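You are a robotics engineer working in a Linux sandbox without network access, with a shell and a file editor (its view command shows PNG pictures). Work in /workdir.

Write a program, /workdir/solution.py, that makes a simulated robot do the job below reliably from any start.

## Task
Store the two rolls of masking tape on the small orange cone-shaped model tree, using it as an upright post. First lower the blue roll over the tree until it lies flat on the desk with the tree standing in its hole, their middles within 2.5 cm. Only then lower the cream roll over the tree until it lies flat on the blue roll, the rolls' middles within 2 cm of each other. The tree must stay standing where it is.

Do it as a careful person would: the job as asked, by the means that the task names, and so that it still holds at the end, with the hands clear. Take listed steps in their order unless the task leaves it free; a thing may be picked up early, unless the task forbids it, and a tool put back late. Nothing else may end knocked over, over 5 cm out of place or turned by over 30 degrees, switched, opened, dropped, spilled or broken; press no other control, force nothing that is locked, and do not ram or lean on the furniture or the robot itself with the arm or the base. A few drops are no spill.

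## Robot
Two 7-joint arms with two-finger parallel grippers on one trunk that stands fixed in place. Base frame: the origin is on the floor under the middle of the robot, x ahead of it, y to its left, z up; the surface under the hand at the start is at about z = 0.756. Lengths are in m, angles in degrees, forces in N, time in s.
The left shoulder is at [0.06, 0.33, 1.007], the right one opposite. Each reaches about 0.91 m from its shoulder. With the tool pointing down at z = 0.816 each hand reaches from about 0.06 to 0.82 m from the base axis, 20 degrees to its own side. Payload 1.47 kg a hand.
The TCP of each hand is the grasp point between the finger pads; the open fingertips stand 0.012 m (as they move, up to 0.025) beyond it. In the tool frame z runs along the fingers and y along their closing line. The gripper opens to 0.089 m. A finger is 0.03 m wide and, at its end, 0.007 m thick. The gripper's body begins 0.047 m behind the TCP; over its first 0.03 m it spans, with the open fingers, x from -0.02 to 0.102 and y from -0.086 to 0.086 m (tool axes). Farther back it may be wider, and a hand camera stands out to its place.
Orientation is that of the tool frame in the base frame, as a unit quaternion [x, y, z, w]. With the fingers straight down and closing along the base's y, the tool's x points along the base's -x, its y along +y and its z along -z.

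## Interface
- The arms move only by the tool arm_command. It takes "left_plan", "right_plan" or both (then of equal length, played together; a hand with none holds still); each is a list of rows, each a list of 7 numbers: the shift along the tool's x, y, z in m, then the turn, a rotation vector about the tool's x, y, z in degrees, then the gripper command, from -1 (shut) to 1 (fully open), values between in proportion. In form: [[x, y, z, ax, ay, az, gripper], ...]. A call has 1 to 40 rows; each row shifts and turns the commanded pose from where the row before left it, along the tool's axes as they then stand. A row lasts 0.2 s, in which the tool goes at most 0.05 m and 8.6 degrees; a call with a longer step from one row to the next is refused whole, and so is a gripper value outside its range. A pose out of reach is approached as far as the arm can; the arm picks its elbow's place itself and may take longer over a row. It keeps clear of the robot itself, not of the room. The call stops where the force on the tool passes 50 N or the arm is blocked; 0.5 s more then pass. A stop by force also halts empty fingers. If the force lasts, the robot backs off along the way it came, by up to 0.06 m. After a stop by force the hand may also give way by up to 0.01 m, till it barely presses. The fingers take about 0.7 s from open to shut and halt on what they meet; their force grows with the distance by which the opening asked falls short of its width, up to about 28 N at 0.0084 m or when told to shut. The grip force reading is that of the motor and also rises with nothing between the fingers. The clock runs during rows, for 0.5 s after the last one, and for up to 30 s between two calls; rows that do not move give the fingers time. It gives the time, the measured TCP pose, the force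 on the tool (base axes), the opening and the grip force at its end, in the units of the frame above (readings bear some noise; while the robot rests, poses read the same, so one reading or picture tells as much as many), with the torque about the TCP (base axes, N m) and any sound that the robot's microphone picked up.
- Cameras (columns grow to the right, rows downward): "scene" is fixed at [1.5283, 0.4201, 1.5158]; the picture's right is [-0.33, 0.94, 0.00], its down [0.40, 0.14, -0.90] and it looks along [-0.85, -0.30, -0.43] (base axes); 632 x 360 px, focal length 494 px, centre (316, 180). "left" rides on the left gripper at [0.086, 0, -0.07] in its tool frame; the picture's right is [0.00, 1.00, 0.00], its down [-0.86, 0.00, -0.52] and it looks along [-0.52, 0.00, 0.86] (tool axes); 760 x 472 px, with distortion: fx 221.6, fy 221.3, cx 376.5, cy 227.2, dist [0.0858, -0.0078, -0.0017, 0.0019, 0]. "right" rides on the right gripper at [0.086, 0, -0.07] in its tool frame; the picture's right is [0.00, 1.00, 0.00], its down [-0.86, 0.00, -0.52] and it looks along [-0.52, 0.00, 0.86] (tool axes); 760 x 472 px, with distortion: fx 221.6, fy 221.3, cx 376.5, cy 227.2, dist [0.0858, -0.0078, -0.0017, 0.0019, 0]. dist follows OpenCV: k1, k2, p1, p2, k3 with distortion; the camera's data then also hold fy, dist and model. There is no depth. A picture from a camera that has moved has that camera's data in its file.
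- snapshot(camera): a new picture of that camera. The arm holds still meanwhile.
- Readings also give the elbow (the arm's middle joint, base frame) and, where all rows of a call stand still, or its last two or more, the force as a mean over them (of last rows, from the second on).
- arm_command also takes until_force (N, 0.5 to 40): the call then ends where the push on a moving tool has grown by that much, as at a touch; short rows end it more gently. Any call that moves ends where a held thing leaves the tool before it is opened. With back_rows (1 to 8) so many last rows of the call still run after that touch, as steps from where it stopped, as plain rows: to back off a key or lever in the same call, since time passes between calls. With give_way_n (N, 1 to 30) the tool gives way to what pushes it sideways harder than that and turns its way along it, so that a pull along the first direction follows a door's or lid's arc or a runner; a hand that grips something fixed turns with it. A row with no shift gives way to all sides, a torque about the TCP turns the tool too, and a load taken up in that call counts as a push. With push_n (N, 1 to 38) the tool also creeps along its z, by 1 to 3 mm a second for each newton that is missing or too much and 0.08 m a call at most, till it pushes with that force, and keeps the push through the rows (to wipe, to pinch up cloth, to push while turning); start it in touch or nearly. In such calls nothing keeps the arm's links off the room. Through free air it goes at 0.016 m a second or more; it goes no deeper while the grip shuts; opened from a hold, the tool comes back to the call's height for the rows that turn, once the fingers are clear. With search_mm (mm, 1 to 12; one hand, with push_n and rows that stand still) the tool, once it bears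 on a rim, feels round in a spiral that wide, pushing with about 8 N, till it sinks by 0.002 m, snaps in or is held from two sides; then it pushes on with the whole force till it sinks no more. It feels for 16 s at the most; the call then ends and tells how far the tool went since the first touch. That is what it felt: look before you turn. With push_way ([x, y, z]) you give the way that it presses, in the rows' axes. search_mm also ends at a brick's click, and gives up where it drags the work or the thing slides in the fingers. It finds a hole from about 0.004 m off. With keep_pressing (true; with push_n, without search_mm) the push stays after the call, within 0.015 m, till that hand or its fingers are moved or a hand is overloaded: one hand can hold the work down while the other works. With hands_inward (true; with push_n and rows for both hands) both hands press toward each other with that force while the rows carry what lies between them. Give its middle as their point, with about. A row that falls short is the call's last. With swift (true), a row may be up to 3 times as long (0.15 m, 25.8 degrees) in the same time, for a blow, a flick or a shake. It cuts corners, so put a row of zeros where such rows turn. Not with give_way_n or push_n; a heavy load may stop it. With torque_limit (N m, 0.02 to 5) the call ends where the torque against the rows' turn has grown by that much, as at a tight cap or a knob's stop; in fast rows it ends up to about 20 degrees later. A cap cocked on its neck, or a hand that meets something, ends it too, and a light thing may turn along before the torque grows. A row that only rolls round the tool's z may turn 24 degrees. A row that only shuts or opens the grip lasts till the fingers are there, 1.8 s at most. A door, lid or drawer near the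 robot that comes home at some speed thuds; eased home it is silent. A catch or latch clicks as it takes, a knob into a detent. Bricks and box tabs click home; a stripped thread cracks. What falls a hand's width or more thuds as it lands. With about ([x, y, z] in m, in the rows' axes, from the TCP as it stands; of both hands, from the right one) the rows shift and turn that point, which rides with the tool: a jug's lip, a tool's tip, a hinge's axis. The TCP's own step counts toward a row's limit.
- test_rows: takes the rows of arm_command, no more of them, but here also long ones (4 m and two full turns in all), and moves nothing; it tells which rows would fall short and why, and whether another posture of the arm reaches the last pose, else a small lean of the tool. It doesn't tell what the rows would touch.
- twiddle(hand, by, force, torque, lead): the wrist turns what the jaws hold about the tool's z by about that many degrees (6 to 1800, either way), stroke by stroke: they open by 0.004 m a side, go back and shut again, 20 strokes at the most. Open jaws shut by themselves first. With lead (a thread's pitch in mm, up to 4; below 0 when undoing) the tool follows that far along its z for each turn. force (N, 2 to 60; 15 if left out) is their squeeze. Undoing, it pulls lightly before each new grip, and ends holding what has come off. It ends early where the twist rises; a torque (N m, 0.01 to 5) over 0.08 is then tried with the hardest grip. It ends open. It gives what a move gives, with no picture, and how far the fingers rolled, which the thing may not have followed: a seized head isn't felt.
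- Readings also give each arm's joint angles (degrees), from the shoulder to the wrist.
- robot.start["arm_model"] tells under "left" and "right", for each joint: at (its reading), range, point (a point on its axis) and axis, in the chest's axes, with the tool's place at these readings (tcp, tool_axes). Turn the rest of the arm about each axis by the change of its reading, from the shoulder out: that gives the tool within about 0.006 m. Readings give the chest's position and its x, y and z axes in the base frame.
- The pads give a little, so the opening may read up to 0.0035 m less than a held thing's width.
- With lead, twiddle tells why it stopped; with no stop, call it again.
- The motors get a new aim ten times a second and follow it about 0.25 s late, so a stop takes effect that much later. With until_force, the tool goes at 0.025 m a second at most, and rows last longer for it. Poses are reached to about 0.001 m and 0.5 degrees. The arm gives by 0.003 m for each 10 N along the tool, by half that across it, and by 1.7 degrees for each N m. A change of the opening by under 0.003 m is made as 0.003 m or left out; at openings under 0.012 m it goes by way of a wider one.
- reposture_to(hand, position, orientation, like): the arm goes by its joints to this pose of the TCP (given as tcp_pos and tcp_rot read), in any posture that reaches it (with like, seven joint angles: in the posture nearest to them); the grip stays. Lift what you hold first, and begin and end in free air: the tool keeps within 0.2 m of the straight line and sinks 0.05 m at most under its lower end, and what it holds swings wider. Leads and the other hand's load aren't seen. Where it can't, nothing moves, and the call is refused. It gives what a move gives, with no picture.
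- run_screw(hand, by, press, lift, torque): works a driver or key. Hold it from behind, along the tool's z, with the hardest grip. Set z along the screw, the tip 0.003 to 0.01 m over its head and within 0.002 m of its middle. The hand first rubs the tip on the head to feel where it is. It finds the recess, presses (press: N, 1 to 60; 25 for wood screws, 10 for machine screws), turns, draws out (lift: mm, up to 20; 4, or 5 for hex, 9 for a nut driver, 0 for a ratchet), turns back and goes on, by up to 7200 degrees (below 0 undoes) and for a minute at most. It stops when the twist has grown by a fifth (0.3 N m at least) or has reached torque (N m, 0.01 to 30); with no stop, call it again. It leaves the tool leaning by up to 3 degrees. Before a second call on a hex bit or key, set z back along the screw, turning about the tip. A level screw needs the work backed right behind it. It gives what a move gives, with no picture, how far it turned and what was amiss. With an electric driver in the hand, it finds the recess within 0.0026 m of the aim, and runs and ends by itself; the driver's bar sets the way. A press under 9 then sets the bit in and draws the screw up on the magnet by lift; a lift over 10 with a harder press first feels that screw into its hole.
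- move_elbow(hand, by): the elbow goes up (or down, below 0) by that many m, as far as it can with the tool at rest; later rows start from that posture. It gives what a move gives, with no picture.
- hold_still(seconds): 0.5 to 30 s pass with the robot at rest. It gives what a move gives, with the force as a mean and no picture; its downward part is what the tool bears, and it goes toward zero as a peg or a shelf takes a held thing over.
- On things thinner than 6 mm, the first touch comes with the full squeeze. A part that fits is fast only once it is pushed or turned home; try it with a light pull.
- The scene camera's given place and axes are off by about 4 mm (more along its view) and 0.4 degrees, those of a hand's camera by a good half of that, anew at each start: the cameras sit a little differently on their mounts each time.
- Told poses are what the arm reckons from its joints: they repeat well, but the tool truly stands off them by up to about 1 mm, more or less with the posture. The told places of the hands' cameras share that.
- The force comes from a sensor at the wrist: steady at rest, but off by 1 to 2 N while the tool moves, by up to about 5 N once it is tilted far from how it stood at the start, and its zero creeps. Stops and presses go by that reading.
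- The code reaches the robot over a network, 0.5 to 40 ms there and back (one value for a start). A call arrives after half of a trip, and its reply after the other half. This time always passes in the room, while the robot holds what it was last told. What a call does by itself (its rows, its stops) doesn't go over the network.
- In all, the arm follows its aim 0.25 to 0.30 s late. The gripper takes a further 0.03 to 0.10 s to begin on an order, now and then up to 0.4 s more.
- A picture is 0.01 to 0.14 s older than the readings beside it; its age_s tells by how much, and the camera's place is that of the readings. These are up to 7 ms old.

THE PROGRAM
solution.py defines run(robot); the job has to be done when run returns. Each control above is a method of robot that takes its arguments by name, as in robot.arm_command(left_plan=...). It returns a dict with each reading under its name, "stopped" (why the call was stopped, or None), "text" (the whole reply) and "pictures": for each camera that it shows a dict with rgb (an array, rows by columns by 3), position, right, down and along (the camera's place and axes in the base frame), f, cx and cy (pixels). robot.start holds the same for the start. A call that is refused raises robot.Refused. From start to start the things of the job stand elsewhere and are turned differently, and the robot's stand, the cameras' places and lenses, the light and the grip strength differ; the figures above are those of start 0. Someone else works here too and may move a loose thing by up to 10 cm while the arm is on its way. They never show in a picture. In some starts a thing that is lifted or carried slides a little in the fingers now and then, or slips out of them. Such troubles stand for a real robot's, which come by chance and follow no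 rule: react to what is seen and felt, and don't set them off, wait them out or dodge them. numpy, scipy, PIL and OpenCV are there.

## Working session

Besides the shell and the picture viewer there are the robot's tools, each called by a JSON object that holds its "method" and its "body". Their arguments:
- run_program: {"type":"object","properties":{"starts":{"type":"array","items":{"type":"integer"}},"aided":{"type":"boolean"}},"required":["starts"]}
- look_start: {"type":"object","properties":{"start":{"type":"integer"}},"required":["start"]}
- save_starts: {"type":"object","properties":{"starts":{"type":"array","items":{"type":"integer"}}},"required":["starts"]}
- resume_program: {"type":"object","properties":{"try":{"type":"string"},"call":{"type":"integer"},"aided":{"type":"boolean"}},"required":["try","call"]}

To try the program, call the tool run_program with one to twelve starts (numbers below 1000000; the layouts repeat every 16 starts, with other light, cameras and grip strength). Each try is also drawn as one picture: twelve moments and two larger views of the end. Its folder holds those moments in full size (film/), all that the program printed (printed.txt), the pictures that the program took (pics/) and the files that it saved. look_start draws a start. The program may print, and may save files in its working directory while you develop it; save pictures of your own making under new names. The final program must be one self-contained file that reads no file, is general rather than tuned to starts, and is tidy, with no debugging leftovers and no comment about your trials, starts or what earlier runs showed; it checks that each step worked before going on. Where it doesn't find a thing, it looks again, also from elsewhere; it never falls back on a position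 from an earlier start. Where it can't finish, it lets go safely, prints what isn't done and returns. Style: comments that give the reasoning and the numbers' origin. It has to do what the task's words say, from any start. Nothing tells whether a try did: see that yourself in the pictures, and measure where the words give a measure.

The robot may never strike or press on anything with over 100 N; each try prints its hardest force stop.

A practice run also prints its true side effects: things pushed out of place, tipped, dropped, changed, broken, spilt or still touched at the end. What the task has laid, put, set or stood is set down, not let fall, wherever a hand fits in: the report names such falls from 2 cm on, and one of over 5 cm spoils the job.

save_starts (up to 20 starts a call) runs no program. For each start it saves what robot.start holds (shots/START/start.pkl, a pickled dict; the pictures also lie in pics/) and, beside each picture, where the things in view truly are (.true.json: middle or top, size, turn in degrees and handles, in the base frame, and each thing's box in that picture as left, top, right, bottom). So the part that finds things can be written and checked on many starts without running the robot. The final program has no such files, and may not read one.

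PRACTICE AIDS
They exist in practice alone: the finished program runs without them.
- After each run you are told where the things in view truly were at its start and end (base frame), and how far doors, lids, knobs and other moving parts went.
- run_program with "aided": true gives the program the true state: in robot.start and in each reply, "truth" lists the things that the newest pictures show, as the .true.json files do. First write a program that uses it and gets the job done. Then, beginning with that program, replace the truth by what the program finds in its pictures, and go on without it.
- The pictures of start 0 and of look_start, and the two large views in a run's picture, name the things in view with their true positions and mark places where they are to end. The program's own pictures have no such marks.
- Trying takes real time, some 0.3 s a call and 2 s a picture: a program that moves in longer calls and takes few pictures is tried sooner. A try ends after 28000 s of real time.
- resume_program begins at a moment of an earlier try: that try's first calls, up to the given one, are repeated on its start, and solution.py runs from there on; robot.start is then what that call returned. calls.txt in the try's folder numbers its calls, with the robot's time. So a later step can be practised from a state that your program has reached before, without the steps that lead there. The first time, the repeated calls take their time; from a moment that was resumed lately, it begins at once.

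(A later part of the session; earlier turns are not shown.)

{"method": "run_program", "body": {"starts": [112,113,114,115,116,117,118,119]}}

```text
start 112: the program ran to its end; ended at 117 s after 79 calls; force stops 0; side effects: none; picture: runs/016_start112/film.png
truly, at the start (base frame, m): masking tape middle [0.368, 0.372, 0.768], turned -1.0 degrees; desk window side top [0.38, -0.01, 0.756], turned 90.0 degrees; masking tape middle [0.402, -0.36, 0.768], turned -82.0 degrees; model tree middle [0.379, -0.089, 0.796], turned 90.0 degrees; desk lamp middle [0.605, -0.45, 1.041], turned 90.0 degrees; desk lamp switch middle [0.642, -0.42, 0.783], turned to -0.0 degrees (shut 0.0, open 40.0); mug middle [0.77, -0.25, 0.803], turned -70.0 degrees; model lorry middle [0.65, 0.275, 0.776], turned 90.0 degrees
truly, at the end (base frame, m): masking tape middle [0.374, -0.098, 0.768], turned -62.0 degrees; desk window side top [0.38, -0.01, 0.756], turned 90.0 degrees; masking tape middle [0.373, -0.098, 0.793], turned -38.0 degrees; model tree middle [0.379, -0.089, 0.796], turned 90.0 degrees; desk lamp middle [0.605, -0.45, 1.041], turned 90.0 degrees; desk lamp switch middle [0.642, -0.42, 0.783], turned to -0.0 degrees (shut 0.0, open 40.0); model lorry middle [0.65, 0.275, 0.776], turned 90.0 degrees
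truly, parts that move: desk lamp switch turns from 0 (shut) to 40 (open) degrees: -0 at the start, -0 to -0 on the way, -0 at the end; calculator zero key slides from 0 (shut) to 2 (open) mm: -0 at the start, -0 to -0 on the way, -0 at the end; calculator point key slides from 0 (shut) to 2 (open) mm: -0 at the start, -0 to -0 on the way, -0 at the end; calculator equals key slides from 0 (shut) to 2 (open) mm: -0 at the start, -0 to -0 on the way, -0 at the end; calculator plus key slides from 0 (shut) to 2 (open) mm: -0 at the start, -0 to -0 on the way, -0 at the end; calculator one key slides from 0 (shut) to 2 (open) mm: -0 at the start, -0 to -0 on the way, -0 at the end; calculator two key slides from 0 (shut) to 2 (open) mm: -0 at the start, -0 to -0 on the way, -0 at the end; calculator three key slides from 0 (shut) to 2 (open) mm: -0 at the start, -0 to -0 on the way, -0 at the end
The blue roll lies flat round the tree, within 10 mm of the tree's middle.
The cream roll lies flat round the tree, within 10 mm of the blue roll's middle.
Both rolls are stored on the tree.

start 113: the program ran to its end; ended at 110 s after 89 calls; force stops 0; side effects: none; picture: runs/016_start113/film.png
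truly, at the start (base frame, m): masking tape middle [0.316, 0.182, 0.768], turned -46.0 degrees; desk window side top [0.38, -0.01, 0.756], turned 90.0 degrees; masking tape middle [0.413, -0.142, 0.768], turned 138.0 degrees; model tree middle [0.459, 0.107, 0.796], turned 90.0 degrees; desk lamp arm middle [0.596, -0.134, 1.292], turned to 0.1 degrees (shut -15.0, open 35.0); calculator zero key middle [0.702, 0.128, 0.771], slid to -0.0 (shut 0.0, open 0.002); calculator point key middle [0.702, 0.106, 0.771], slid to -0.0 (shut 0.0, open 0.002); calculator equals key middle [0.702, 0.084, 0.771], slid to -0.0 (shut 0.0, open 0.002); calculator one key middle [0.724, 0.128, 0.771], slid to -0.0 (shut 0.0, open 0.002); calculator plus key middle [0.702, 0.062, 0.771], slid to -0.0 (shut 0.0, open 0.002); calculator two key middle [0.724, 0.106, 0.771], slid to -0.0 (shut 0.0, open 0.002); calculator three key middle [0.724, 0.084, 0.771], slid to -0.0 (shut 0.0, open 0.002); calculator four key middle [0.746, 0.128, 0.771], slid to -0.0 (shut 0.0, open 0.002); calculator minus key middle [0.724, 0.062, 0.771], slid to -0.0 (shut 0.0, open 0.002); calculator five key middle [0.746, 0.106, 0.771], slid to -0.0 (shut 0.0, open 0.002); model lorry middle [0.65, 0.479, 0.776], turned 90.0 degrees
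truly, at the end (base frame, m): masking tape middle [0.457, 0.096, 0.768], turned -77.0 degrees; desk window side top [0.38, -0.01, 0.756], turned 90.0 degrees; masking tape middle [0.457, 0.093, 0.793], turned 136.0 degrees; model tree middle [0.459, 0.107, 0.796], turned 90.0 degrees; computer power button middle [0.592, -0.575, 0.891], slid to -0.0 (shut 0.0, open 0.002); desk lamp middle [0.605, -0.45, 1.041], turned 90.0 degrees; desk lamp switch middle [0.642, -0.42, 0.783], turned to -0.0 degrees (shut 0.0, open 40.0); model lorry middle [0.65, 0.479, 0.776], turned 90.0 degrees
truly, parts that move: desk lamp arm turns from -15 (shut) to 35 (open) degrees: 0.1 at the start, 0.1 to 0.1 on the way, 0.1 at the end; calculator zero key slides from 0 (shut) to 2 (open) mm: -0 at the start, -0 to -0 on the way, -0 at the end; calculator point key slides from 0 (shut) to 2 (open) mm: -0 at the start, -0 to -0 on the way, -0 at the end; calculator equals key slides from 0 (shut) to 2 (open) mm: -0 at the start, -0 to -0 on the way, -0 at the end; calculator one key slides from 0 (shut) to 2 (open) mm: -0 at the start, -0 to -0 on the way, -0 at the end; calculator plus key slides from 0 (shut) to 2 (open) mm: -0 at the start, -0 to -0 on the way, -0 at the end; calculator two key slides from 0 (shut) to 2 (open) mm: -0 at the start, -0 to -0 on the way, -0 at the end; calculator three key slides from 0 (shut) to 2 (open) mm: -0 at the start, -0 to -0 on the way, -0 at the end
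blue roll: it has moved
The blue roll lies flat round the tree, within 11 mm of the tree's middle.
The cream roll lies flat round the tree, within 10 mm of the blue roll's middle.
Both rolls are stored on the tree.

start 114: the program ran to its end; ended at 107 s after 76 calls; force stops 0; side effects: none; picture: runs/016_start114/film.png
truly, at the start (base frame, m): masking tape middle [0.372, 0.371, 0.768], turned -80.0 degrees; desk window side top [0.33, 0.04, 0.756], turned 90.0 degrees; masking tape middle [0.377, -0.006, 0.768], turned -118.0 degrees; model tree middle [0.284, 0.184, 0.796], turned 90.0 degrees; desk lamp arm middle [0.546, -0.084, 1.292], turned to 0.1 degrees (shut -15.0, open 35.0); model lorry middle [0.6, 0.468, 0.776], turned 90.0 degrees; calculator plus key middle [0.652, 0.112, 0.771], slid to -0.0 (shut 0.0, open 0.002); calculator equals key middle [0.652, 0.134, 0.771], slid to -0.0 (shut 0.0, open 0.002); calculator point key middle [0.652, 0.156, 0.771], slid to -0.0 (shut 0.0, open 0.002); calculator zero key middle [0.652, 0.178, 0.771], slid to -0.0 (shut 0.0, open 0.002); calculator minus key middle [0.674, 0.112, 0.771], slid to -0.0 (shut 0.0, open 0.002); calculator three key middle [0.674, 0.134, 0.771], slid to -0.0 (shut 0.0, open 0.002); calculator two key middle [0.674, 0.156, 0.771], slid to -0.0 (shut 0.0, open 0.002); calculator one key middle [0.674, 0.178, 0.771], slid to -0.0 (shut 0.0, open 0.002); calculator times key middle [0.696, 0.112, 0.771], slid to -0.0 (shut 0.0, open 0.002); calculator six key middle [0.696, 0.134, 0.771], slid to -0.0 (shut 0.0, open 0.002)
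truly, at the end (base frame, m): masking tape middle [0.286, 0.174, 0.768], turned -98.0 degrees; desk window side top [0.33, 0.04, 0.756], turned 90.0 degrees; masking tape middle [0.286, 0.174, 0.793], turned -75.0 degrees; model tree middle [0.284, 0.184, 0.796], turned 90.0 degrees; desk lamp middle [0.555, -0.4, 1.041], turned 90.0 degrees; model lorry middle [0.6, 0.468, 0.776], turned 90.0 degrees; desk lamp switch middle [0.592, -0.37, 0.783], turned to -0.0 degrees (shut 0.0, open 40.0); computer middle [0.613, -0.75, 0.983], turned 121.0 degrees
truly, parts that move: desk lamp arm turns from -15 (shut) to 35 (open) degrees: 0.1 at the start, 0.1 to 0.1 on the way, 0.1 at the end; calculator plus key slides from 0 (shut) to 2 (open) mm: -0 at the start, -0 to -0 on the way, -0 at the end; calculator equals key slides from 0 (shut) to 2 (open) mm: -0 at the start, -0 to -0 on the way, -0 at the end; calculator point key slides from 0 (shut) to 2 (open) mm: -0 at the start, -0 to -0 on the way, -0 at the end; calculator zero key slides from 0 (shut) to 2 (open) mm: -0 at the start, -0 to -0 on the way, -0 at the end; calculator minus key slides from 0 (shut) to 2 (open) mm: -0 at the start, -0 to -0 on the way, -0 at the end; calculator three key slides from 0 (shut) to 2 (open) mm: -0 at the start, -0 to -0 on the way, -0 at the end; calculator two key slides from 0 (shut) to 2 (open) mm: -0 at the start, -0 to -0 on the way, -0 at the end
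The blue roll lies flat round the tree, within 10 mm of the tree's middle.
The cream roll lies flat round the tree, within 10 mm of the blue roll's middle.
Both rolls are stored on the tree.

start 115: the program ran to its end; ended at 135 s after 92 calls; force stops 0; side effects: none; picture: runs/016_start115/film.png
truly, at the start (base frame, m): masking tape middle [0.463, 0.249, 0.768], turned -99.0 degrees; desk window side top [0.43, -0.01, 0.756], turned 90.0 degrees; masking tape middle [0.557, -0.212, 0.768], turned -151.0 degrees; model tree middle [0.41, 0.06, 0.796], turned 90.0 degrees; desk lamp arm middle [0.646, -0.134, 1.292], turned to 0.1 degrees (shut -15.0, open 35.0)
truly, at the end (base frame, m): masking tape middle [0.401, 0.061, 0.768], turned -95.0 degrees; desk window side top [0.43, -0.01, 0.756], turned 90.0 degrees; masking tape middle [0.4, 0.061, 0.793], turned -155.0 degrees; model tree middle [0.41, 0.06, 0.796], turned 90.0 degrees; desk lamp middle [0.655, -0.45, 1.041], turned 90.0 degrees; desk lamp switch middle [0.692, -0.42, 0.783], turned to -0.0 degrees (shut 0.0, open 40.0); model lorry middle [0.7, 0.441, 0.776], turned 90.0 degrees
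truly, parts that move: desk lamp arm turns from -15 (shut) to 35 (open) degrees: 0.1 at the start, 0.1 to 0.1 on the way, 0.1 at the end; calculator zero key slides from 0 (shut) to 2 (open) mm: -0 at the start, -0 to -0 on the way, -0 at the end; calculator point key slides from 0 (shut) to 2 (open) mm: -0 at the start, -0 to -0 on the way, -0 at the end; calculator equals key slides from 0 (shut) to 2 (open) mm: -0 at the start, -0 to -0 on the way, -0 at the end; calculator plus key slides from 0 (shut) to 2 (open) mm: -0 at the start, -0 to -0 on the way, -0 at the end; desk lamp switch turns from 0 (shut) to 40 (open) degrees: -0 at the start, -0 to -0 on the way, -0 at the end; calculator one key slides from 0 (shut) to 2 (open) mm: -0 at the start, -0 to -0 on the way, -0 at the end; calculator two key slides from 0 (shut) to 2 (open) mm: -0 at the start, -0 to -0 on the way, -0 at the end
blue roll: it has moved
The blue roll lies flat round the tree, within 11 mm of the tree's middle.
The cream roll lies flat round the tree, within 10 mm of the blue roll's middle.
Both rolls are stored on the tree.

start 116: the program ran to its end; ended at 110 s after 79 calls; force stops 0; side effects: none; picture: runs/016_start116/film.png
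truly, at the start (base frame, m): masking tape middle [0.429, 0.373, 0.768], turned -85.0 degrees; desk window side top [0.38, -0.06, 0.756], turned 90.0 degrees; masking tape middle [0.419, -0.124, 0.768], turned 13.0 degrees; model tree middle [0.464, 0.015, 0.796], turned 90.0 degrees; desk lamp arm middle [0.596, -0.184, 1.292], turned to 0.1 degrees (shut -15.0, open 35.0); model lorry middle [0.65, 0.412, 0.776], turned 90.0 degrees
truly, at the end (base frame, m): masking tape middle [0.456, 0.009, 0.768], turned -104.0 degrees; desk window side top [0.38, -0.06, 0.756], turned 90.0 degrees; masking tape middle [0.454, 0.011, 0.793], turned 9.0 degrees; model tree middle [0.464, 0.015, 0.796], turned 90.0 degrees; desk lamp middle [0.605, -0.5, 1.041], turned 90.0 degrees; desk lamp switch middle [0.642, -0.47, 0.783], turned to -0.0 degrees (shut 0.0, open 40.0); model lorry middle [0.65, 0.412, 0.776], turned 90.0 degrees
truly, parts that move: desk lamp arm turns from -15 (shut) to 35 (open) degrees: 0.1 at the start, 0.1 to 0.1 on the way, 0.1 at the end; calculator zero key slides from 0 (shut) to 2 (open) mm: -0 at the start, -0 to -0 on the way, -0 at the end; calculator point key slides from 0 (shut) to 2 (open) mm: -0 at the start, -0 to -0 on the way, -0 at the end; calculator one key slides from 0 (shut) to 2 (open) mm: -0 at the start, -0 to -0 on the way, -0 at the end; calculator equals key slides from 0 (shut) to 2 (open) mm: -0 at the start, -0 to -0 on the way, -0 at the end; calculator plus key slides from 0 (shut) to 2 (open) mm: -0 at the start, -0 to -0 on the way, -0 at the end; calculator minus key slides from 0 (shut) to 2 (open) mm: -0 at the start, -0 to -0 on the way, -0 at the end; calculator three key slides from 0 (shut) to 2 (open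) mm: -0 at the start, -0 to -0 on the way, -0 at the end
The blue roll lies flat round the tree, within 13 mm of the tree's middle.
The cream roll lies flat round the tree, within 10 mm of the blue roll's middle.
Both rolls are stored on the tree.

start 117: the program ran to its end; ended at 120 s after 81 calls; force stops 0; side effects: none; picture: runs/016_start117/film.png
truly, at the start (base frame, m): masking tape middle [0.56, 0.0, 0.768], turned -125.0 degrees; desk window side top [0.43, -0.01, 0.756], turned 90.0 degrees; masking tape middle [0.366, -0.329, 0.768], turned 119.0 degrees; model tree middle [0.387, 0.113, 0.796], turned 90.0 degrees; desk lamp arm middle [0.646, -0.134, 1.292], turned to 0.1 degrees (shut -15.0, open 35.0)
truly, at the end (base frame, m): masking tape middle [0.378, 0.115, 0.768], turned -122.0 degrees; desk window side top [0.43, -0.01, 0.756], turned 90.0 degrees; masking tape middle [0.378, 0.115, 0.793], turned -165.0 degrees; model tree middle [0.387, 0.113, 0.796], turned 90.0 degrees; desk lamp middle [0.655, -0.45, 1.041], turned 90.0 degrees; desk lamp switch middle [0.692, -0.42, 0.783], turned to -0.0 degrees (shut 0.0, open 40.0)
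truly, parts that move: desk lamp arm turns from -15 (shut) to 35 (open) degrees: 0.1 at the start, 0.1 to 0.1 on the way, 0.1 at the end; calculator point key slides from 0 (shut) to 2 (open) mm: -0 at the start, -0 to -0 on the way, -0 at the end; calculator equals key slides from 0 (shut) to 2 (open) mm: -0 at the start, -0 to -0 on the way, -0 at the end; calculator zero key slides from 0 (shut) to 2 (open) mm: -0 at the start, -0 to -0 on the way, -0 at the end; calculator plus key slides from 0 (shut) to 2 (open) mm: -0 at the start, -0 to -0 on the way, -0 at the end; desk lamp switch turns from 0 (shut) to 40 (open) degrees: -0 at the start, -0 to -0 on the way, -0 at the end; calculator minus key slides from 0 (shut) to 2 (open) mm: -0 at the start, -0 to -0 on the way, -0 at the end; calculator three key slides from 0 (shut) to 2 (open) mm: -0 at the start, -0 to -0 on the way, -0 at the end
The blue roll lies flat round the tree, within 10 mm of the tree's middle.
The cream roll lies flat round the tree, within 10 mm of the blue roll's middle.
Both rolls are stored on the tree.

start 118: the program ran to its end; ended at 102 s after 77 calls; force stops 0; side effects: none; picture: runs/016_start118/film.png
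truly, at the start (base frame, m): masking tape middle [0.436, 0.385, 0.768], turned 50.0 degrees; desk window side top [0.43, -0.01, 0.756], turned 90.0 degrees; masking tape middle [0.409, 0.031, 0.768], turned 167.0 degrees; model tree middle [0.474, 0.208, 0.796], turned 90.0 degrees
truly, at the end (base frame, m): masking tape middle [0.465, 0.202, 0.768], turned 54.0 degrees; desk window side top [0.43, -0.01, 0.756], turned 90.0 degrees; masking tape middle [0.464, 0.202, 0.793], turned 163.0 degrees; model tree middle [0.474, 0.208, 0.796], turned 90.0 degrees; desk lamp middle [0.655, -0.45, 1.041], turned 90.0 degrees; desk lamp switch middle [0.692, -0.42, 0.783], turned to -0.0 degrees (shut 0.0, open 40.0); model lorry middle [0.7, 0.431, 0.776], turned 90.0 degrees
truly, parts that move: calculator plus key slides from 0 (shut) to 2 (open) mm: -0 at the start, -0 to -0 on the way, -0 at the end; calculator equals key slides from 0 (shut) to 2 (open) mm: -0 at the start, -0 to -0 on the way, -0 at the end; calculator point key slides from 0 (shut) to 2 (open) mm: -0 at the start, -0 to -0 on the way, -0 at the end; desk lamp switch turns from 0 (shut) to 40 (open) degrees: -0 at the start, -0 to -0 on the way, -0 at the end; calculator zero key slides from 0 (shut) to 2 (open) mm: -0 at the start, -0 to -0 on the way, -0 at the end; calculator one key slides from 0 (shut) to 2 (open) mm: -0 at the start, -0 to -0 on the way, -0 at the end; calculator two key slides from 0 (shut) to 2 (open) mm: -0 at the start, -0 to -0 on the way, -0 at the end; calculator three key slides from 0 (shut) to 2 (open) mm: -0 at the start, -0 to -0 on the way, -0 at the end
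The blue roll lies flat round the tree, within 12 mm of the tree's middle.
The cream roll lies flat round the tree, within 10 mm of the blue roll's middle.
Both rolls are stored on the tree.

start 119: the program ran to its end; ended at 102 s after 79 calls; force stops 0; side effects: none; picture: runs/016_start119/film.png
truly, at the start (base frame, m): masking tape middle [0.474, 0.339, 0.768], turned 61.0 degrees; desk window side top [0.38, -0.01, 0.756], turned 90.0 degrees; masking tape middle [0.489, -0.033, 0.768], turned 123.0 degrees; model tree middle [0.412, 0.199, 0.796], turned 90.0 degrees
truly, at the end (base frame, m): masking tape middle [0.404, 0.194, 0.768], turned 62.0 degrees; desk window side top [0.38, -0.01, 0.756], turned 90.0 degrees; masking tape middle [0.402, 0.189, 0.793], turned 139.0 degrees; model tree middle [0.412, 0.199, 0.796], turned 90.0 degrees; desk lamp middle [0.605, -0.45, 1.041], turned 90.0 degrees; desk lamp switch middle [0.642, -0.42, 0.783], turned to -0.0 degrees (shut 0.0, open 40.0)
truly, parts that move: calculator zero key slides from 0 (shut) to 2 (open) mm: -0 at the start, -0 to -0 on the way, -0 at the end; calculator point key slides from 0 (shut) to 2 (open) mm: -0 at the start, -0 to -0 on the way, -0 at the end; calculator one key slides from 0 (shut) to 2 (open) mm: -0 at the start, -0 to -0 on the way, -0 at the end; calculator equals key slides from 0 (shut) to 2 (open) mm: -0 at the start, -0 to -0 on the way, -0 at the end; calculator plus key slides from 0 (shut) to 2 (open) mm: -0 at the start, -0 to -0 on the way, -0 at the end; calculator minus key slides from 0 (shut) to 2 (open) mm: -0 at the start, -0 to -0 on the way, -0 at the end; calculator three key slides from 0 (shut) to 2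 (open) mm: -0 at the start, -0 to -0 on the way, -0 at the end; calculator two key slides from 0 (shut) to 2 (open) mm: -0 at the start, -0 to -0 on the way, -0 at the end
The blue roll lies flat round the tree, within 12 mm of the tree's middle.
The cream roll lies flat round the tree, within 10 mm of the blue roll's middle.
Both rolls are stored on the tree.
```

{"method": "run_program", "body": {"starts": [120,121,122,123,124,125,126,127]}}

```text
start 120: the program ran to its end; ended at 119 s after 88 calls; force stops 0; side effects: none; picture: runs/017_start120/film.png
truly, at the start (base frame, m): masking tape middle [0.39, 0.418, 0.768], turned -57.0 degrees; desk window side top [0.33, -0.01, 0.756], turned 90.0 degrees; masking tape middle [0.334, -0.096, 0.768], turned -97.0 degrees; model tree middle [0.385, 0.121, 0.796], turned 90.0 degrees; desk lamp arm middle [0.546, -0.134, 1.292], turned to 0.1 degrees (shut -15.0, open 35.0); calculator plus key middle [0.652, 0.062, 0.771], slid to -0.0 (shut 0.0, open 0.002); calculator equals key middle [0.652, 0.084, 0.771], slid to -0.0 (shut 0.0, open 0.002); calculator point key middle [0.652, 0.106, 0.771], slid to -0.0 (shut 0.0, open 0.002); calculator minus key middle [0.674, 0.062, 0.771], slid to -0.0 (shut 0.0, open 0.002); calculator zero key middle [0.652, 0.128, 0.771], slid to -0.0 (shut 0.0, open 0.002); calculator three key middle [0.674, 0.084, 0.771], slid to -0.0 (shut 0.0, open 0.002); calculator two key middle [0.674, 0.106, 0.771], slid to -0.0 (shut 0.0, open 0.002); calculator one key middle [0.674, 0.128, 0.771], slid to -0.0 (shut 0.0, open 0.002); calculator times key middle [0.696, 0.062, 0.771], slid to -0.0 (shut 0.0, open 0.002); calculator six key middle [0.696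, 0.084, 0.771], slid to -0.0 (shut 0.0, open 0.002); calculator five key middle [0.696, 0.106, 0.771], slid to -0.0 (shut 0.0, open 0.002)
truly, at the end (base frame, m): masking tape middle [0.375, 0.12, 0.768], turned -116.0 degrees; desk window side top [0.33, -0.01, 0.756], turned 90.0 degrees; masking tape middle [0.375, 0.12, 0.793], turned -100.0 degrees; model tree middle [0.385, 0.121, 0.796], turned 90.0 degrees; computer power button middle [0.542, -0.575, 0.891], slid to -0.0 (shut 0.0, open 0.002); desk lamp middle [0.555, -0.45, 1.041], turned 90.0 degrees; desk lamp switch middle [0.592, -0.42, 0.783], turned to -0.0 degrees (shut 0.0, open 40.0); model lorry middle [0.6, 0.382, 0.776], turned 90.0 degrees; computer middle [0.613, -0.8, 0.983], turned 121.0 degrees; mug middle [0.72, -0.25, 0.803], turned -70.0 degrees
truly, parts that move: desk lamp arm turns from -15 (shut) to 35 (open) degrees: 0.1 at the start, 0.1 to 0.1 on the way, 0.1 at the end; calculator plus key slides from 0 (shut) to 2 (open) mm: -0 at the start, -0 to -0 on the way, -0 at the end; calculator equals key slides from 0 (shut) to 2 (open) mm: -0 at the start, -0 to -0 on the way, -0 at the end; calculator point key slides from 0 (shut) to 2 (open) mm: -0 at the start, -0 to -0 on the way, -0 at the end; calculator minus key slides from 0 (shut) to 2 (open) mm: -0 at the start, -0 to -0 on the way, -0 at the end; calculator zero key slides from 0 (shut) to 2 (open) mm: -0 at the start, -0 to -0 on the way, -0 at the end; calculator three key slides from 0 (shut) to 2 (open) mm: -0 at the start, -0 to -0 on the way, -0 at the end; calculator two key slides from 0 (shut) to 2 (open) mm: -0 at the start, -0 to -0 on the way, -0 at the end
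The blue roll lies flat round the tree, within 10 mm of the tree's middle.
cream roll: it has moved
The cream roll lies flat round the tree, within 10 mm of the blue roll's middle.
Both rolls are stored on the tree.

start 121: the program ran to its end; ended at 139 s after 99 calls; force stops 0; side effects: none; picture: runs/017_start121/film.png
truly, at the start (base frame, m): masking tape middle [0.41, 0.358, 0.768], turned -40.0 degrees; desk window side top [0.33, -0.01, 0.756], turned 90.0 degrees; masking tape middle [0.257, -0.345, 0.768], turned -110.0 degrees; model tree middle [0.373, -0.178, 0.796], turned 90.0 degrees; desk lamp arm middle [0.546, -0.134, 1.292], turned to 0.1 degrees (shut -15.0, open 35.0); calculator equals key middle [0.652, 0.084, 0.771], slid to -0.0 (shut 0.0, open 0.002); calculator plus key middle [0.652, 0.062, 0.771], slid to -0.0 (shut 0.0, open 0.002); calculator point key middle [0.652, 0.106, 0.771], slid to -0.0 (shut 0.0, open 0.002); calculator zero key middle [0.652, 0.128, 0.771], slid to -0.0 (shut 0.0, open 0.002); model lorry middle [0.552, 0.31, 0.776], turned 90.0 degrees; desk lamp middle [0.555, -0.45, 1.041], turned 90.0 degrees; calculator three key middle [0.674, 0.084, 0.771], slid to -0.0 (shut 0.0, open 0.002); calculator minus key middle [0.674, 0.062, 0.771], slid to -0.0 (shut 0.0, open 0.002); calculator two key middle [0.674, 0.106, 0.771], slid to -0.0 (shut 0.0, open 0.002); calculator one key middle [0.674, 0.128, 0.771], slid to -0.0 (shut 0.0, open 0.002); computer power button middle [0.542, -0.574, 0.891], slid to -0.0 (shut 0.0, open 0.002)
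truly, at the end (base frame, m): masking tape middle [0.367, -0.171, 0.768], turned -84.0 degrees; desk window side top [0.33, -0.01, 0.756], turned 90.0 degrees; masking tape middle [0.364, -0.17, 0.793], turned -53.0 degrees; model tree middle [0.373, -0.178, 0.796], turned 90.0 degrees; computer power button middle [0.542, -0.574, 0.891], slid to -0.0 (shut 0.0, open 0.002); desk lamp middle [0.555, -0.45, 1.041], turned 90.0 degrees; desk lamp switch middle [0.592, -0.42, 0.783], turned to -0.0 degrees (shut 0.0, open 40.0); model lorry middle [0.552, 0.31, 0.776], turned 90.0 degrees; computer middle [0.613, -0.8, 0.983], turned 121.0 degrees; mug middle [0.72, -0.25, 0.803], turned -70.0 degrees
truly, parts that move: desk lamp arm turns from -15 (shut) to 35 (open) degrees: 0.1 at the start, 0.1 to 0.1 on the way, 0.1 at the end; calculator equals key slides from 0 (shut) to 2 (open) mm: -0 at the start, -0 to -0 on the way, -0 at the end; calculator plus key slides from 0 (shut) to 2 (open) mm: -0 at the start, -0 to -0 on the way, -0 at the end; calculator point key slides from 0 (shut) to 2 (open) mm: -0 at the start, -0 to -0 on the way, -0 at the end; calculator zero key slides from 0 (shut) to 2 (open) mm: -0 at the start, -0 to -0 on the way, -0 at the end; calculator three key slides from 0 (shut) to 2 (open) mm: -0 at the start, -0 to -0 on the way, -0 at the end; calculator minus key slides from 0 (shut) to 2 (open) mm: -0 at the start, -0 to -0 on the way, -0 at the end; calculator two key slides from 0 (shut) to 2 (open) mm: -0 at the start, -0 to -0 on the way, -0 at the end
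blue roll: it isn't in the fingers
The blue roll lies flat round the tree, within 11 mm of the tree's middle.
The cream roll lies flat round the tree, within 10 mm of the blue roll's middle.
Both rolls are stored on the tree.

start 122: the program ran to its end; ended at 112 s after 90 calls; force stops 0; side effects: none; picture: runs/017_start122/film.png
truly, at the start (base frame, m): masking tape middle [0.488, 0.315, 0.768], turned 178.0 degrees; desk window side top [0.38, -0.01, 0.756], turned 90.0 degrees; masking tape middle [0.343, -0.107, 0.768], turned 137.0 degrees; model tree middle [0.385, 0.104, 0.796], turned 90.0 degrees; desk lamp arm middle [0.596, -0.134, 1.292], turned to 0.1 degrees (shut -15.0, open 35.0); calculator plus key middle [0.702, 0.062, 0.771], slid to -0.0 (shut 0.0, open 0.002); calculator equals key middle [0.702, 0.084, 0.771], slid to -0.0 (shut 0.0, open 0.002); calculator minus key middle [0.724, 0.062, 0.771], slid to -0.0 (shut 0.0, open 0.002); calculator point key middle [0.702, 0.106, 0.771], slid to -0.0 (shut 0.0, open 0.002); calculator three key middle [0.724, 0.084, 0.771], slid to -0.0 (shut 0.0, open 0.002); calculator times key middle [0.746, 0.062, 0.771], slid to -0.0 (shut 0.0, open 0.002); calculator zero key middle [0.702, 0.128, 0.771], slid to -0.0 (shut 0.0, open 0.002); calculator two key middle [0.724, 0.106, 0.771], slid to -0.0 (shut 0.0, open 0.002); index card middle [0.765, -0.06, 0.757], turned 94.0 degrees; calculator six key middle [0.746, 0.084, 0.771], slid to -0.0 (shut 0.0, open 0.002); mug middle [0.77, -0.25, 0.803], turned -70.0 degrees
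truly, at the end (base frame, m): masking tape middle [0.374, 0.102, 0.768], turned -177.0 degrees; desk window side top [0.38, -0.01, 0.756], turned 90.0 degrees; masking tape middle [0.372, 0.103, 0.793], turned 119.0 degrees; model tree middle [0.385, 0.104, 0.796], turned 90.0 degrees; computer power button middle [0.592, -0.575, 0.891], slid to -0.0 (shut 0.0, open 0.002); desk lamp middle [0.605, -0.45, 1.041], turned 90.0 degrees; desk lamp switch middle [0.642, -0.42, 0.783], turned to -0.0 degrees (shut 0.0, open 40.0); model lorry middle [0.65, 0.492, 0.776], turned 90.0 degrees
truly, parts that move: desk lamp arm turns from -15 (shut) to 35 (open) degrees: 0.1 at the start, 0.1 to 0.1 on the way, 0.1 at the end; calculator plus key slides from 0 (shut) to 2 (open) mm: -0 at the start, -0 to -0 on the way, -0 at the end; calculator equals key slides from 0 (shut) to 2 (open) mm: -0 at the start, -0 to -0 on the way, -0 at the end; calculator minus key slides from 0 (shut) to 2 (open) mm: -0 at the start, -0 to -0 on the way, -0 at the end; calculator point key slides from 0 (shut) to 2 (open) mm: -0 at the start, -0 to -0 on the way, -0 at the end; calculator three key slides from 0 (shut) to 2 (open) mm: -0 at the start, -0 to -0 on the way, -0 at the end; calculator times key slides from 0 (shut) to 2 (open) mm: -0 at the start, -0 to -0 on the way, -0 at the end; calculator zero key slides from 0 (shut) to 2 (open) mm: -0 at the start, -0 to -0 on the way, -0 at the end
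blue roll: it has moved
The blue roll lies flat round the tree, within 13 mm of the tree's middle.
The cream roll lies flat round the tree, within 10 mm of the blue roll's middle.
Both rolls are stored on the tree.

start 123: the program ran to its end; ended at 108 s after 77 calls; force stops 0; side effects: none; picture: runs/017_start123/film.png
truly, at the start (base frame, m): masking tape middle [0.366, -0.037, 0.768], turned 177.0 degrees; desk window side top [0.38, -0.06, 0.756], turned 90.0 degrees; masking tape middle [0.487, -0.192, 0.768], turned 33.0 degrees; model tree middle [0.315, -0.336, 0.796], turned 90.0 degrees; calculator plus key middle [0.702, 0.012, 0.771], slid to -0.0 (shut 0.0, open 0.002); calculator equals key middle [0.702, 0.034, 0.771], slid to -0.0 (shut 0.0, open 0.002); calculator point key middle [0.702, 0.056, 0.771], slid to -0.0 (shut 0.0, open 0.002); calculator minus key middle [0.724, 0.012, 0.771], slid to -0.0 (shut 0.0, open 0.002); calculator zero key middle [0.702, 0.078, 0.771], slid to -0.0 (shut 0.0, open 0.002); calculator three key middle [0.724, 0.034, 0.771], slid to -0.0 (shut 0.0, open 0.002); desk lamp arm middle [0.596, -0.184, 1.292], turned to 0.1 degrees (shut -15.0, open 35.0); calculator two key middle [0.724, 0.056, 0.771], slid to -0.0 (shut 0.0, open 0.002); model lorry middle [0.65, 0.175, 0.776], turned 90.0 degrees; calculator one key middle [0.724, 0.078, 0.771], slid to -0.0 (shut 0.0, open 0.002); calculator times key middle [0.746, 0.012, 0.771], slid to -0.0 (shut 0.0, open 0.002); calculator six key middle [0.746, 0.034, 0.771], slid to -0.0 (shut 0.0, open 0.002)
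truly, at the end (base frame, m): masking tape middle [0.322, -0.33, 0.768], turned 105.0 degrees; desk window side top [0.38, -0.06, 0.756], turned 90.0 degrees; masking tape middle [0.324, -0.33, 0.793], turned -26.0 degrees; model tree middle [0.315, -0.336, 0.796], turned 90.0 degrees; computer power button middle [0.592, -0.625, 0.891], slid to -0.0 (shut 0.0, open 0.002); desk lamp middle [0.605, -0.5, 1.041], turned 90.0 degrees; desk lamp switch middle [0.642, -0.47, 0.783], turned to -0.0 degrees (shut 0.0, open 40.0); model lorry middle [0.65, 0.175, 0.776], turned 90.0 degrees
truly, parts that move: calculator plus key slides from 0 (shut) to 2 (open) mm: -0 at the start, -0 to -0 on the way, -0 at the end; calculator equals key slides from 0 (shut) to 2 (open) mm: -0 at the start, -0 to -0 on the way, -0 at the end; calculator point key slides from 0 (shut) to 2 (open) mm: -0 at the start, -0 to -0 on the way, -0 at the end; calculator minus key slides from 0 (shut) to 2 (open) mm: -0 at the start, -0 to -0 on the way, -0 at the end; calculator zero key slides from 0 (shut) to 2 (open) mm: -0 at the start, -0 to -0 on the way, -0 at the end; calculator three key slides from 0 (shut) to 2 (open) mm: -0 at the start, -0 to -0 on the way, -0 at the end; desk lamp arm turns from -15 (shut) to 35 (open) degrees: 0.1 at the start, 0.1 to 0.1 on the way, 0.1 at the end; calculator two key slides from 0 (shut) to 2 (open) mm: -0 at the start, -0 to -0 on the way, -0 at the end
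The blue roll lies flat round the tree, within 10 mm of the tree's middle.
The cream roll lies flat round the tree, within 10 mm of the blue roll's middle.
Both rolls are stored on the tree.

start 124: the program ran to its end; ended at 105 s after 79 calls; force stops 0; side effects: none; picture: runs/017_start124/film.png
truly, at the start (base frame, m): masking tape middle [0.474, 0.417, 0.768], turned -113.0 degrees; desk window side top [0.38, -0.01, 0.756], turned 90.0 degrees; masking tape middle [0.412, -0.114, 0.768], turned 53.0 degrees; model tree middle [0.405, 0.142, 0.796], turned 90.0 degrees; model lorry middle [0.65, 0.427, 0.776], turned 90.0 degrees; calculator plus key middle [0.702, 0.062, 0.771], slid to -0.0 (shut 0.0, open 0.002); calculator equals key middle [0.702, 0.084, 0.771], slid to -0.0 (shut 0.0, open 0.002); calculator point key middle [0.702, 0.106, 0.771], slid to -0.0 (shut 0.0, open 0.002); calculator minus key middle [0.724, 0.062, 0.771], slid to -0.0 (shut 0.0, open 0.002); calculator zero key middle [0.702, 0.128, 0.771], slid to -0.0 (shut 0.0, open 0.002); calculator three key middle [0.724, 0.084, 0.771], slid to -0.0 (shut 0.0, open 0.002); calculator two key middle [0.724, 0.106, 0.771], slid to -0.0 (shut 0.0, open 0.002); calculator times key middle [0.746, 0.062, 0.771], slid to -0.0 (shut 0.0, open 0.002); calculator one key middle [0.724, 0.128, 0.771], slid to -0.0 (shut 0.0, open 0.002); calculator six key middle [0.746, 0.084, 0.771], slid to -0.0 (shut 0.0, open 0.002); calculator five key middle [0.746, 0.106, 0.771], slid to -0.0 (shut 0.0, open 0.002)
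truly, at the end (base frame, m): masking tape middle [0.397, 0.137, 0.768], turned -111.0 degrees; desk window side top [0.38, -0.01, 0.756], turned 90.0 degrees; masking tape middle [0.394, 0.137, 0.793], turned 51.0 degrees; model tree middle [0.404, 0.142, 0.796], turned 90.0 degrees; computer power button middle [0.592, -0.575, 0.891], slid to -0.0 (shut 0.0, open 0.002); desk lamp middle [0.605, -0.45, 1.041], turned 90.0 degrees; desk lamp switch middle [0.642, -0.42, 0.783], turned to -0.0 degrees (shut 0.0, open 40.0); model lorry middle [0.65, 0.427, 0.776], turned 90.0 degrees
truly, parts that move: calculator plus key slides from 0 (shut) to 2 (open) mm: -0 at the start, -0 to -0 on the way, -0 at the end; calculator equals key slides from 0 (shut) to 2 (open) mm: -0 at the start, -0 to -0 on the way, -0 at the end; calculator point key slides from 0 (shut) to 2 (open) mm: -0 at the start, -0 to -0 on the way, -0 at the end; calculator minus key slides from 0 (shut) to 2 (open) mm: -0 at the start, -0 to -0 on the way, -0 at the end; calculator zero key slides from 0 (shut) to 2 (open) mm: -0 at the start, -0 to -0 on the way, -0 at the end; calculator three key slides from 0 (shut) to 2 (open) mm: -0 at the start, -0 to -0 on the way, -0 at the end; calculator two key slides from 0 (shut) to 2 (open) mm: -0 at the start, -0 to -0 on the way, -0 at the end; calculator times key slides from 0 (shut) to 2 (open) mm: -0 at the start, -0 to -0 on the way, -0 at the end
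The blue roll lies flat round the tree, within 12 mm of the tree's middle.
The cream roll lies flat round the tree, within 10 mm of the blue roll's middle.
Both rolls are stored on the tree.

start 125: the program ran to its end; ended at 126 s after 88 calls; force stops 0; side effects: none; picture: runs/017_start125/film.png
truly, at the start (base frame, m): masking tape middle [0.325, 0.298, 0.768], turned -171.0 degrees; desk window side top [0.38, -0.06, 0.756], turned 90.0 degrees; masking tape middle [0.462, -0.322, 0.768], turned 26.0 degrees; model tree middle [0.415, -0.006, 0.796], turned 90.0 degrees; desk lamp arm middle [0.596, -0.184, 1.292], turned to 0.1 degrees (shut -15.0, open 35.0); model lorry middle [0.538, 0.26, 0.776], turned 90.0 degrees; calculator plus key middle [0.702, 0.012, 0.771], slid to -0.0 (shut 0.0, open 0.002); mug middle [0.77, -0.3, 0.803], turned -70.0 degrees; calculator zero key middle [0.702, 0.078, 0.771], slid to -0.0 (shut 0.0, open 0.002); calculator equals key middle [0.702, 0.034, 0.771], slid to -0.0 (shut 0.0, open 0.002); calculator point key middle [0.702, 0.056, 0.771], slid to -0.0 (shut 0.0, open 0.002); calculator minus key middle [0.724, 0.012, 0.771], slid to -0.0 (shut 0.0, open 0.002); desk lamp middle [0.605, -0.5, 1.041], turned 90.0 degrees; desk lamp switch middle [0.642, -0.47, 0.783], turned to -0.0 degrees (shut 0.0, open 40.0); index card middle [0.765, -0.11, 0.757], turned 94.0 degrees
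truly, at the end (base frame, m): masking tape middle [0.41, -0.014, 0.768], turned 124.0 degrees; desk window side top [0.38, -0.06, 0.756], turned 90.0 degrees; masking tape middle [0.407, -0.017, 0.793], turned 149.0 degrees; model tree middle [0.415, -0.006, 0.796], turned 90.0 degrees; desk lamp middle [0.605, -0.5, 1.041], turned 90.0 degrees; model lorry middle [0.538, 0.26, 0.776], turned 90.0 degrees; desk lamp switch middle [0.642, -0.47, 0.783], turned to -0.0 degrees (shut 0.0, open 40.0)
truly, parts that move: desk lamp arm turns from -15 (shut) to 35 (open) degrees: 0.1 at the start, 0.1 to 0.1 on the way, 0.1 at the end; calculator plus key slides from 0 (shut) to 2 (open) mm: -0 at the start, -0 to -0 on the way, -0 at the end; calculator zero key slides from 0 (shut) to 2 (open) mm: -0 at the start, -0 to -0 on the way, -0 at the end; calculator equals key slides from 0 (shut) to 2 (open) mm: -0 at the start, -0 to -0 on the way, -0 at the end; calculator point key slides from 0 (shut) to 2 (open) mm: -0 at the start, -0 to -0 on the way, -0 at the end; calculator minus key slides from 0 (shut) to 2 (open) mm: -0 at the start, -0 to -0 on the way, -0 at the end; desk lamp switch turns from 0 (shut) to 40 (open) degrees: -0 at the start, -0 to -0 on the way, -0 at the end; calculator one key slides from 0 (shut) to 2 (open) mm: -0 at the start, -0 to -0 on the way, -0 at the end
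The blue roll lies flat round the tree, within 11 mm of the tree's middle.
cream roll: it has moved
The cream roll lies flat round the tree, within 10 mm of the blue roll's middle.
Both rolls are stored on the tree.

start 126: the program ran to its end; ended at 115 s after 80 calls; force stops 0; side effects: none; picture: runs/017_start126/film.png
truly, at the start (base frame, m): masking tape middle [0.421, 0.229, 0.768], turned -59.0 degrees; desk window side top [0.43, -0.06, 0.756], turned 90.0 degrees; masking tape middle [0.411, -0.289, 0.768], turned 56.0 degrees; model tree middle [0.394, -0.093, 0.796], turned 90.0 degrees; model lorry middle [0.578, 0.26, 0.776], turned 90.0 degrees; desk lamp arm middle [0.646, -0.184, 1.292], turned to 0.1 degrees (shut -15.0, open 35.0); desk lamp middle [0.655, -0.5, 1.041], turned 90.0 degrees; calculator zero key middle [0.752, 0.078, 0.771], slid to -0.0 (shut 0.0, open 0.002); calculator point key middle [0.752, 0.056, 0.771], slid to -0.0 (shut 0.0, open 0.002); calculator equals key middle [0.752, 0.034, 0.771], slid to -0.0 (shut 0.0, open 0.002); desk lamp switch middle [0.692, -0.47, 0.783], turned to -0.0 degrees (shut 0.0, open 40.0); calculator plus key middle [0.752, 0.012, 0.771], slid to -0.0 (shut 0.0, open 0.002); calculator one key middle [0.774, 0.078, 0.771], slid to -0.0 (shut 0.0, open 0.002); calculator two key middle [0.774, 0.056, 0.771], slid to -0.0 (shut 0.0, open 0.002); calculator three key middle [0.774, 0.034, 0.771], slid to -0.0 (shut 0.0, open 0.002); calculator minus key middle [0.774, 0.012, 0.771], slid to -0.0 (shut 0.0, open 0.002)
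truly, at the end (base frame, m): masking tape middle [0.388, -0.101, 0.768], turned -89.0 degrees; desk window side top [0.43, -0.06, 0.756], turned 90.0 degrees; masking tape middle [0.385, -0.099, 0.793], turned 119.0 degrees; model tree middle [0.394, -0.093, 0.796], turned 90.0 degrees; desk lamp middle [0.655, -0.5, 1.041], turned 90.0 degrees; model lorry middle [0.578, 0.26, 0.776], turned 90.0 degrees; desk lamp switch middle [0.692, -0.47, 0.783], turned to -0.0 degrees (shut 0.0, open 40.0)
truly, parts that move: desk lamp arm turns from -15 (shut) to 35 (open) degrees: 0.1 at the start, 0.1 to 0.1 on the way, 0.1 at the end; calculator zero key slides from 0 (shut) to 2 (open) mm: -0 at the start, -0 to -0 on the way, -0 at the end; calculator point key slides from 0 (shut) to 2 (open) mm: -0 at the start, -0 to -0 on the way, -0 at the end; calculator equals key slides from 0 (shut) to 2 (open) mm: -0 at the start, -0 to -0 on the way, -0 at the end; desk lamp switch turns from 0 (shut) to 40 (open) degrees: -0 at the start, -0 to -0 on the way, -0 at the end; calculator plus key slides from 0 (shut) to 2 (open) mm: -0 at the start, -0 to -0 on the way, -0 at the end; calculator one key slides from 0 (shut) to 2 (open) mm: -0 at the start, -0 to -0 on the way, -0 at the end; calculator two key slides from 0 (shut) to 2 (open) mm: -0 at the start, -0 to -0 on the way, -0 at the end
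The blue roll lies flat round the tree, within 10 mm of the tree's middle.
The cream roll lies flat round the tree, within 10 mm of the blue roll's middle.
Both rolls are stored on the tree.

start 127: the program ran to its end; ended at 175 s after 134 calls; force stops 0; side effects: none; picture: runs/017_start127/film.png
truly, at the start (base frame, m): masking tape middle [0.505, 0.474, 0.768], turned -85.0 degrees; desk window side top [0.38, -0.01, 0.756], turned 90.0 degrees; masking tape middle [0.482, -0.018, 0.768], turned -102.0 degrees; model tree middle [0.319, 0.265, 0.796], turned 90.0 degrees; desk lamp arm middle [0.596, -0.134, 1.292], turned to 0.1 degrees (shut -15.0, open 35.0); calculator plus key middle [0.702, 0.062, 0.771], slid to -0.0 (shut 0.0, open 0.002); calculator equals key middle [0.702, 0.084, 0.771], slid to -0.0 (shut 0.0, open 0.002); calculator point key middle [0.702, 0.106, 0.771], slid to -0.0 (shut 0.0, open 0.002); calculator zero key middle [0.702, 0.128, 0.771], slid to -0.0 (shut 0.0, open 0.002)
truly, at the end (base frame, m): masking tape middle [0.321, 0.256, 0.768], turned 11.0 degrees; desk window side top [0.38, -0.01, 0.756], turned 90.0 degrees; masking tape middle [0.323, 0.258, 0.793], turned -47.0 degrees; model tree middle [0.319, 0.265, 0.796], turned 90.0 degrees; computer power button middle [0.592, -0.574, 0.891], slid to -0.0 (shut 0.0, open 0.002); desk lamp middle [0.605, -0.45, 1.041], turned 90.0 degrees; desk lamp switch middle [0.642, -0.42, 0.783], turned to -0.0 degrees (shut 0.0, open 40.0); model lorry middle [0.65, 0.477, 0.776], turned 90.0 degrees
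truly, parts that move: desk lamp arm turns from -15 (shut) to 35 (open) degrees: 0.1 at the start, 0.1 to 0.1 on the way, 0.1 at the end; calculator plus key slides from 0 (shut) to 2 (open) mm: -0 at the start, -0 to -0 on the way, -0 at the end; calculator equals key slides from 0 (shut) to 2 (open) mm: -0 at the start, -0 to -0 on the way, -0 at the end; calculator point key slides from 0 (shut) to 2 (open) mm: -0 at the start, -0 to -0 on the way, -0 at the end; calculator zero key slides from 0 (shut) to 2 (open) mm: -0 at the start, -0 to -0 on the way, -0 at the end; calculator minus key slides from 0 (shut) to 2 (open) mm: -0 at the start, -0 to -0 on the way, -0 at the end; calculator three key slides from 0 (shut) to 2 (open) mm: -0 at the start, -0 to -0 on the way, -0 at the end; calculator two key slides from 0 (shut) to 2 (open) mm: -0 at the start, -0 to -0 on the way, -0 at the end
blue roll: it isn't in the fingers
blue roll: it isn't in the fingers
blue roll: it isn't in the fingers
The blue roll lies flat round the tree, within 10 mm of the tree's middle.
The cream roll lies flat round the tree, within 10 mm of the blue roll's middle.
Both rolls are stored on the tree.
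```

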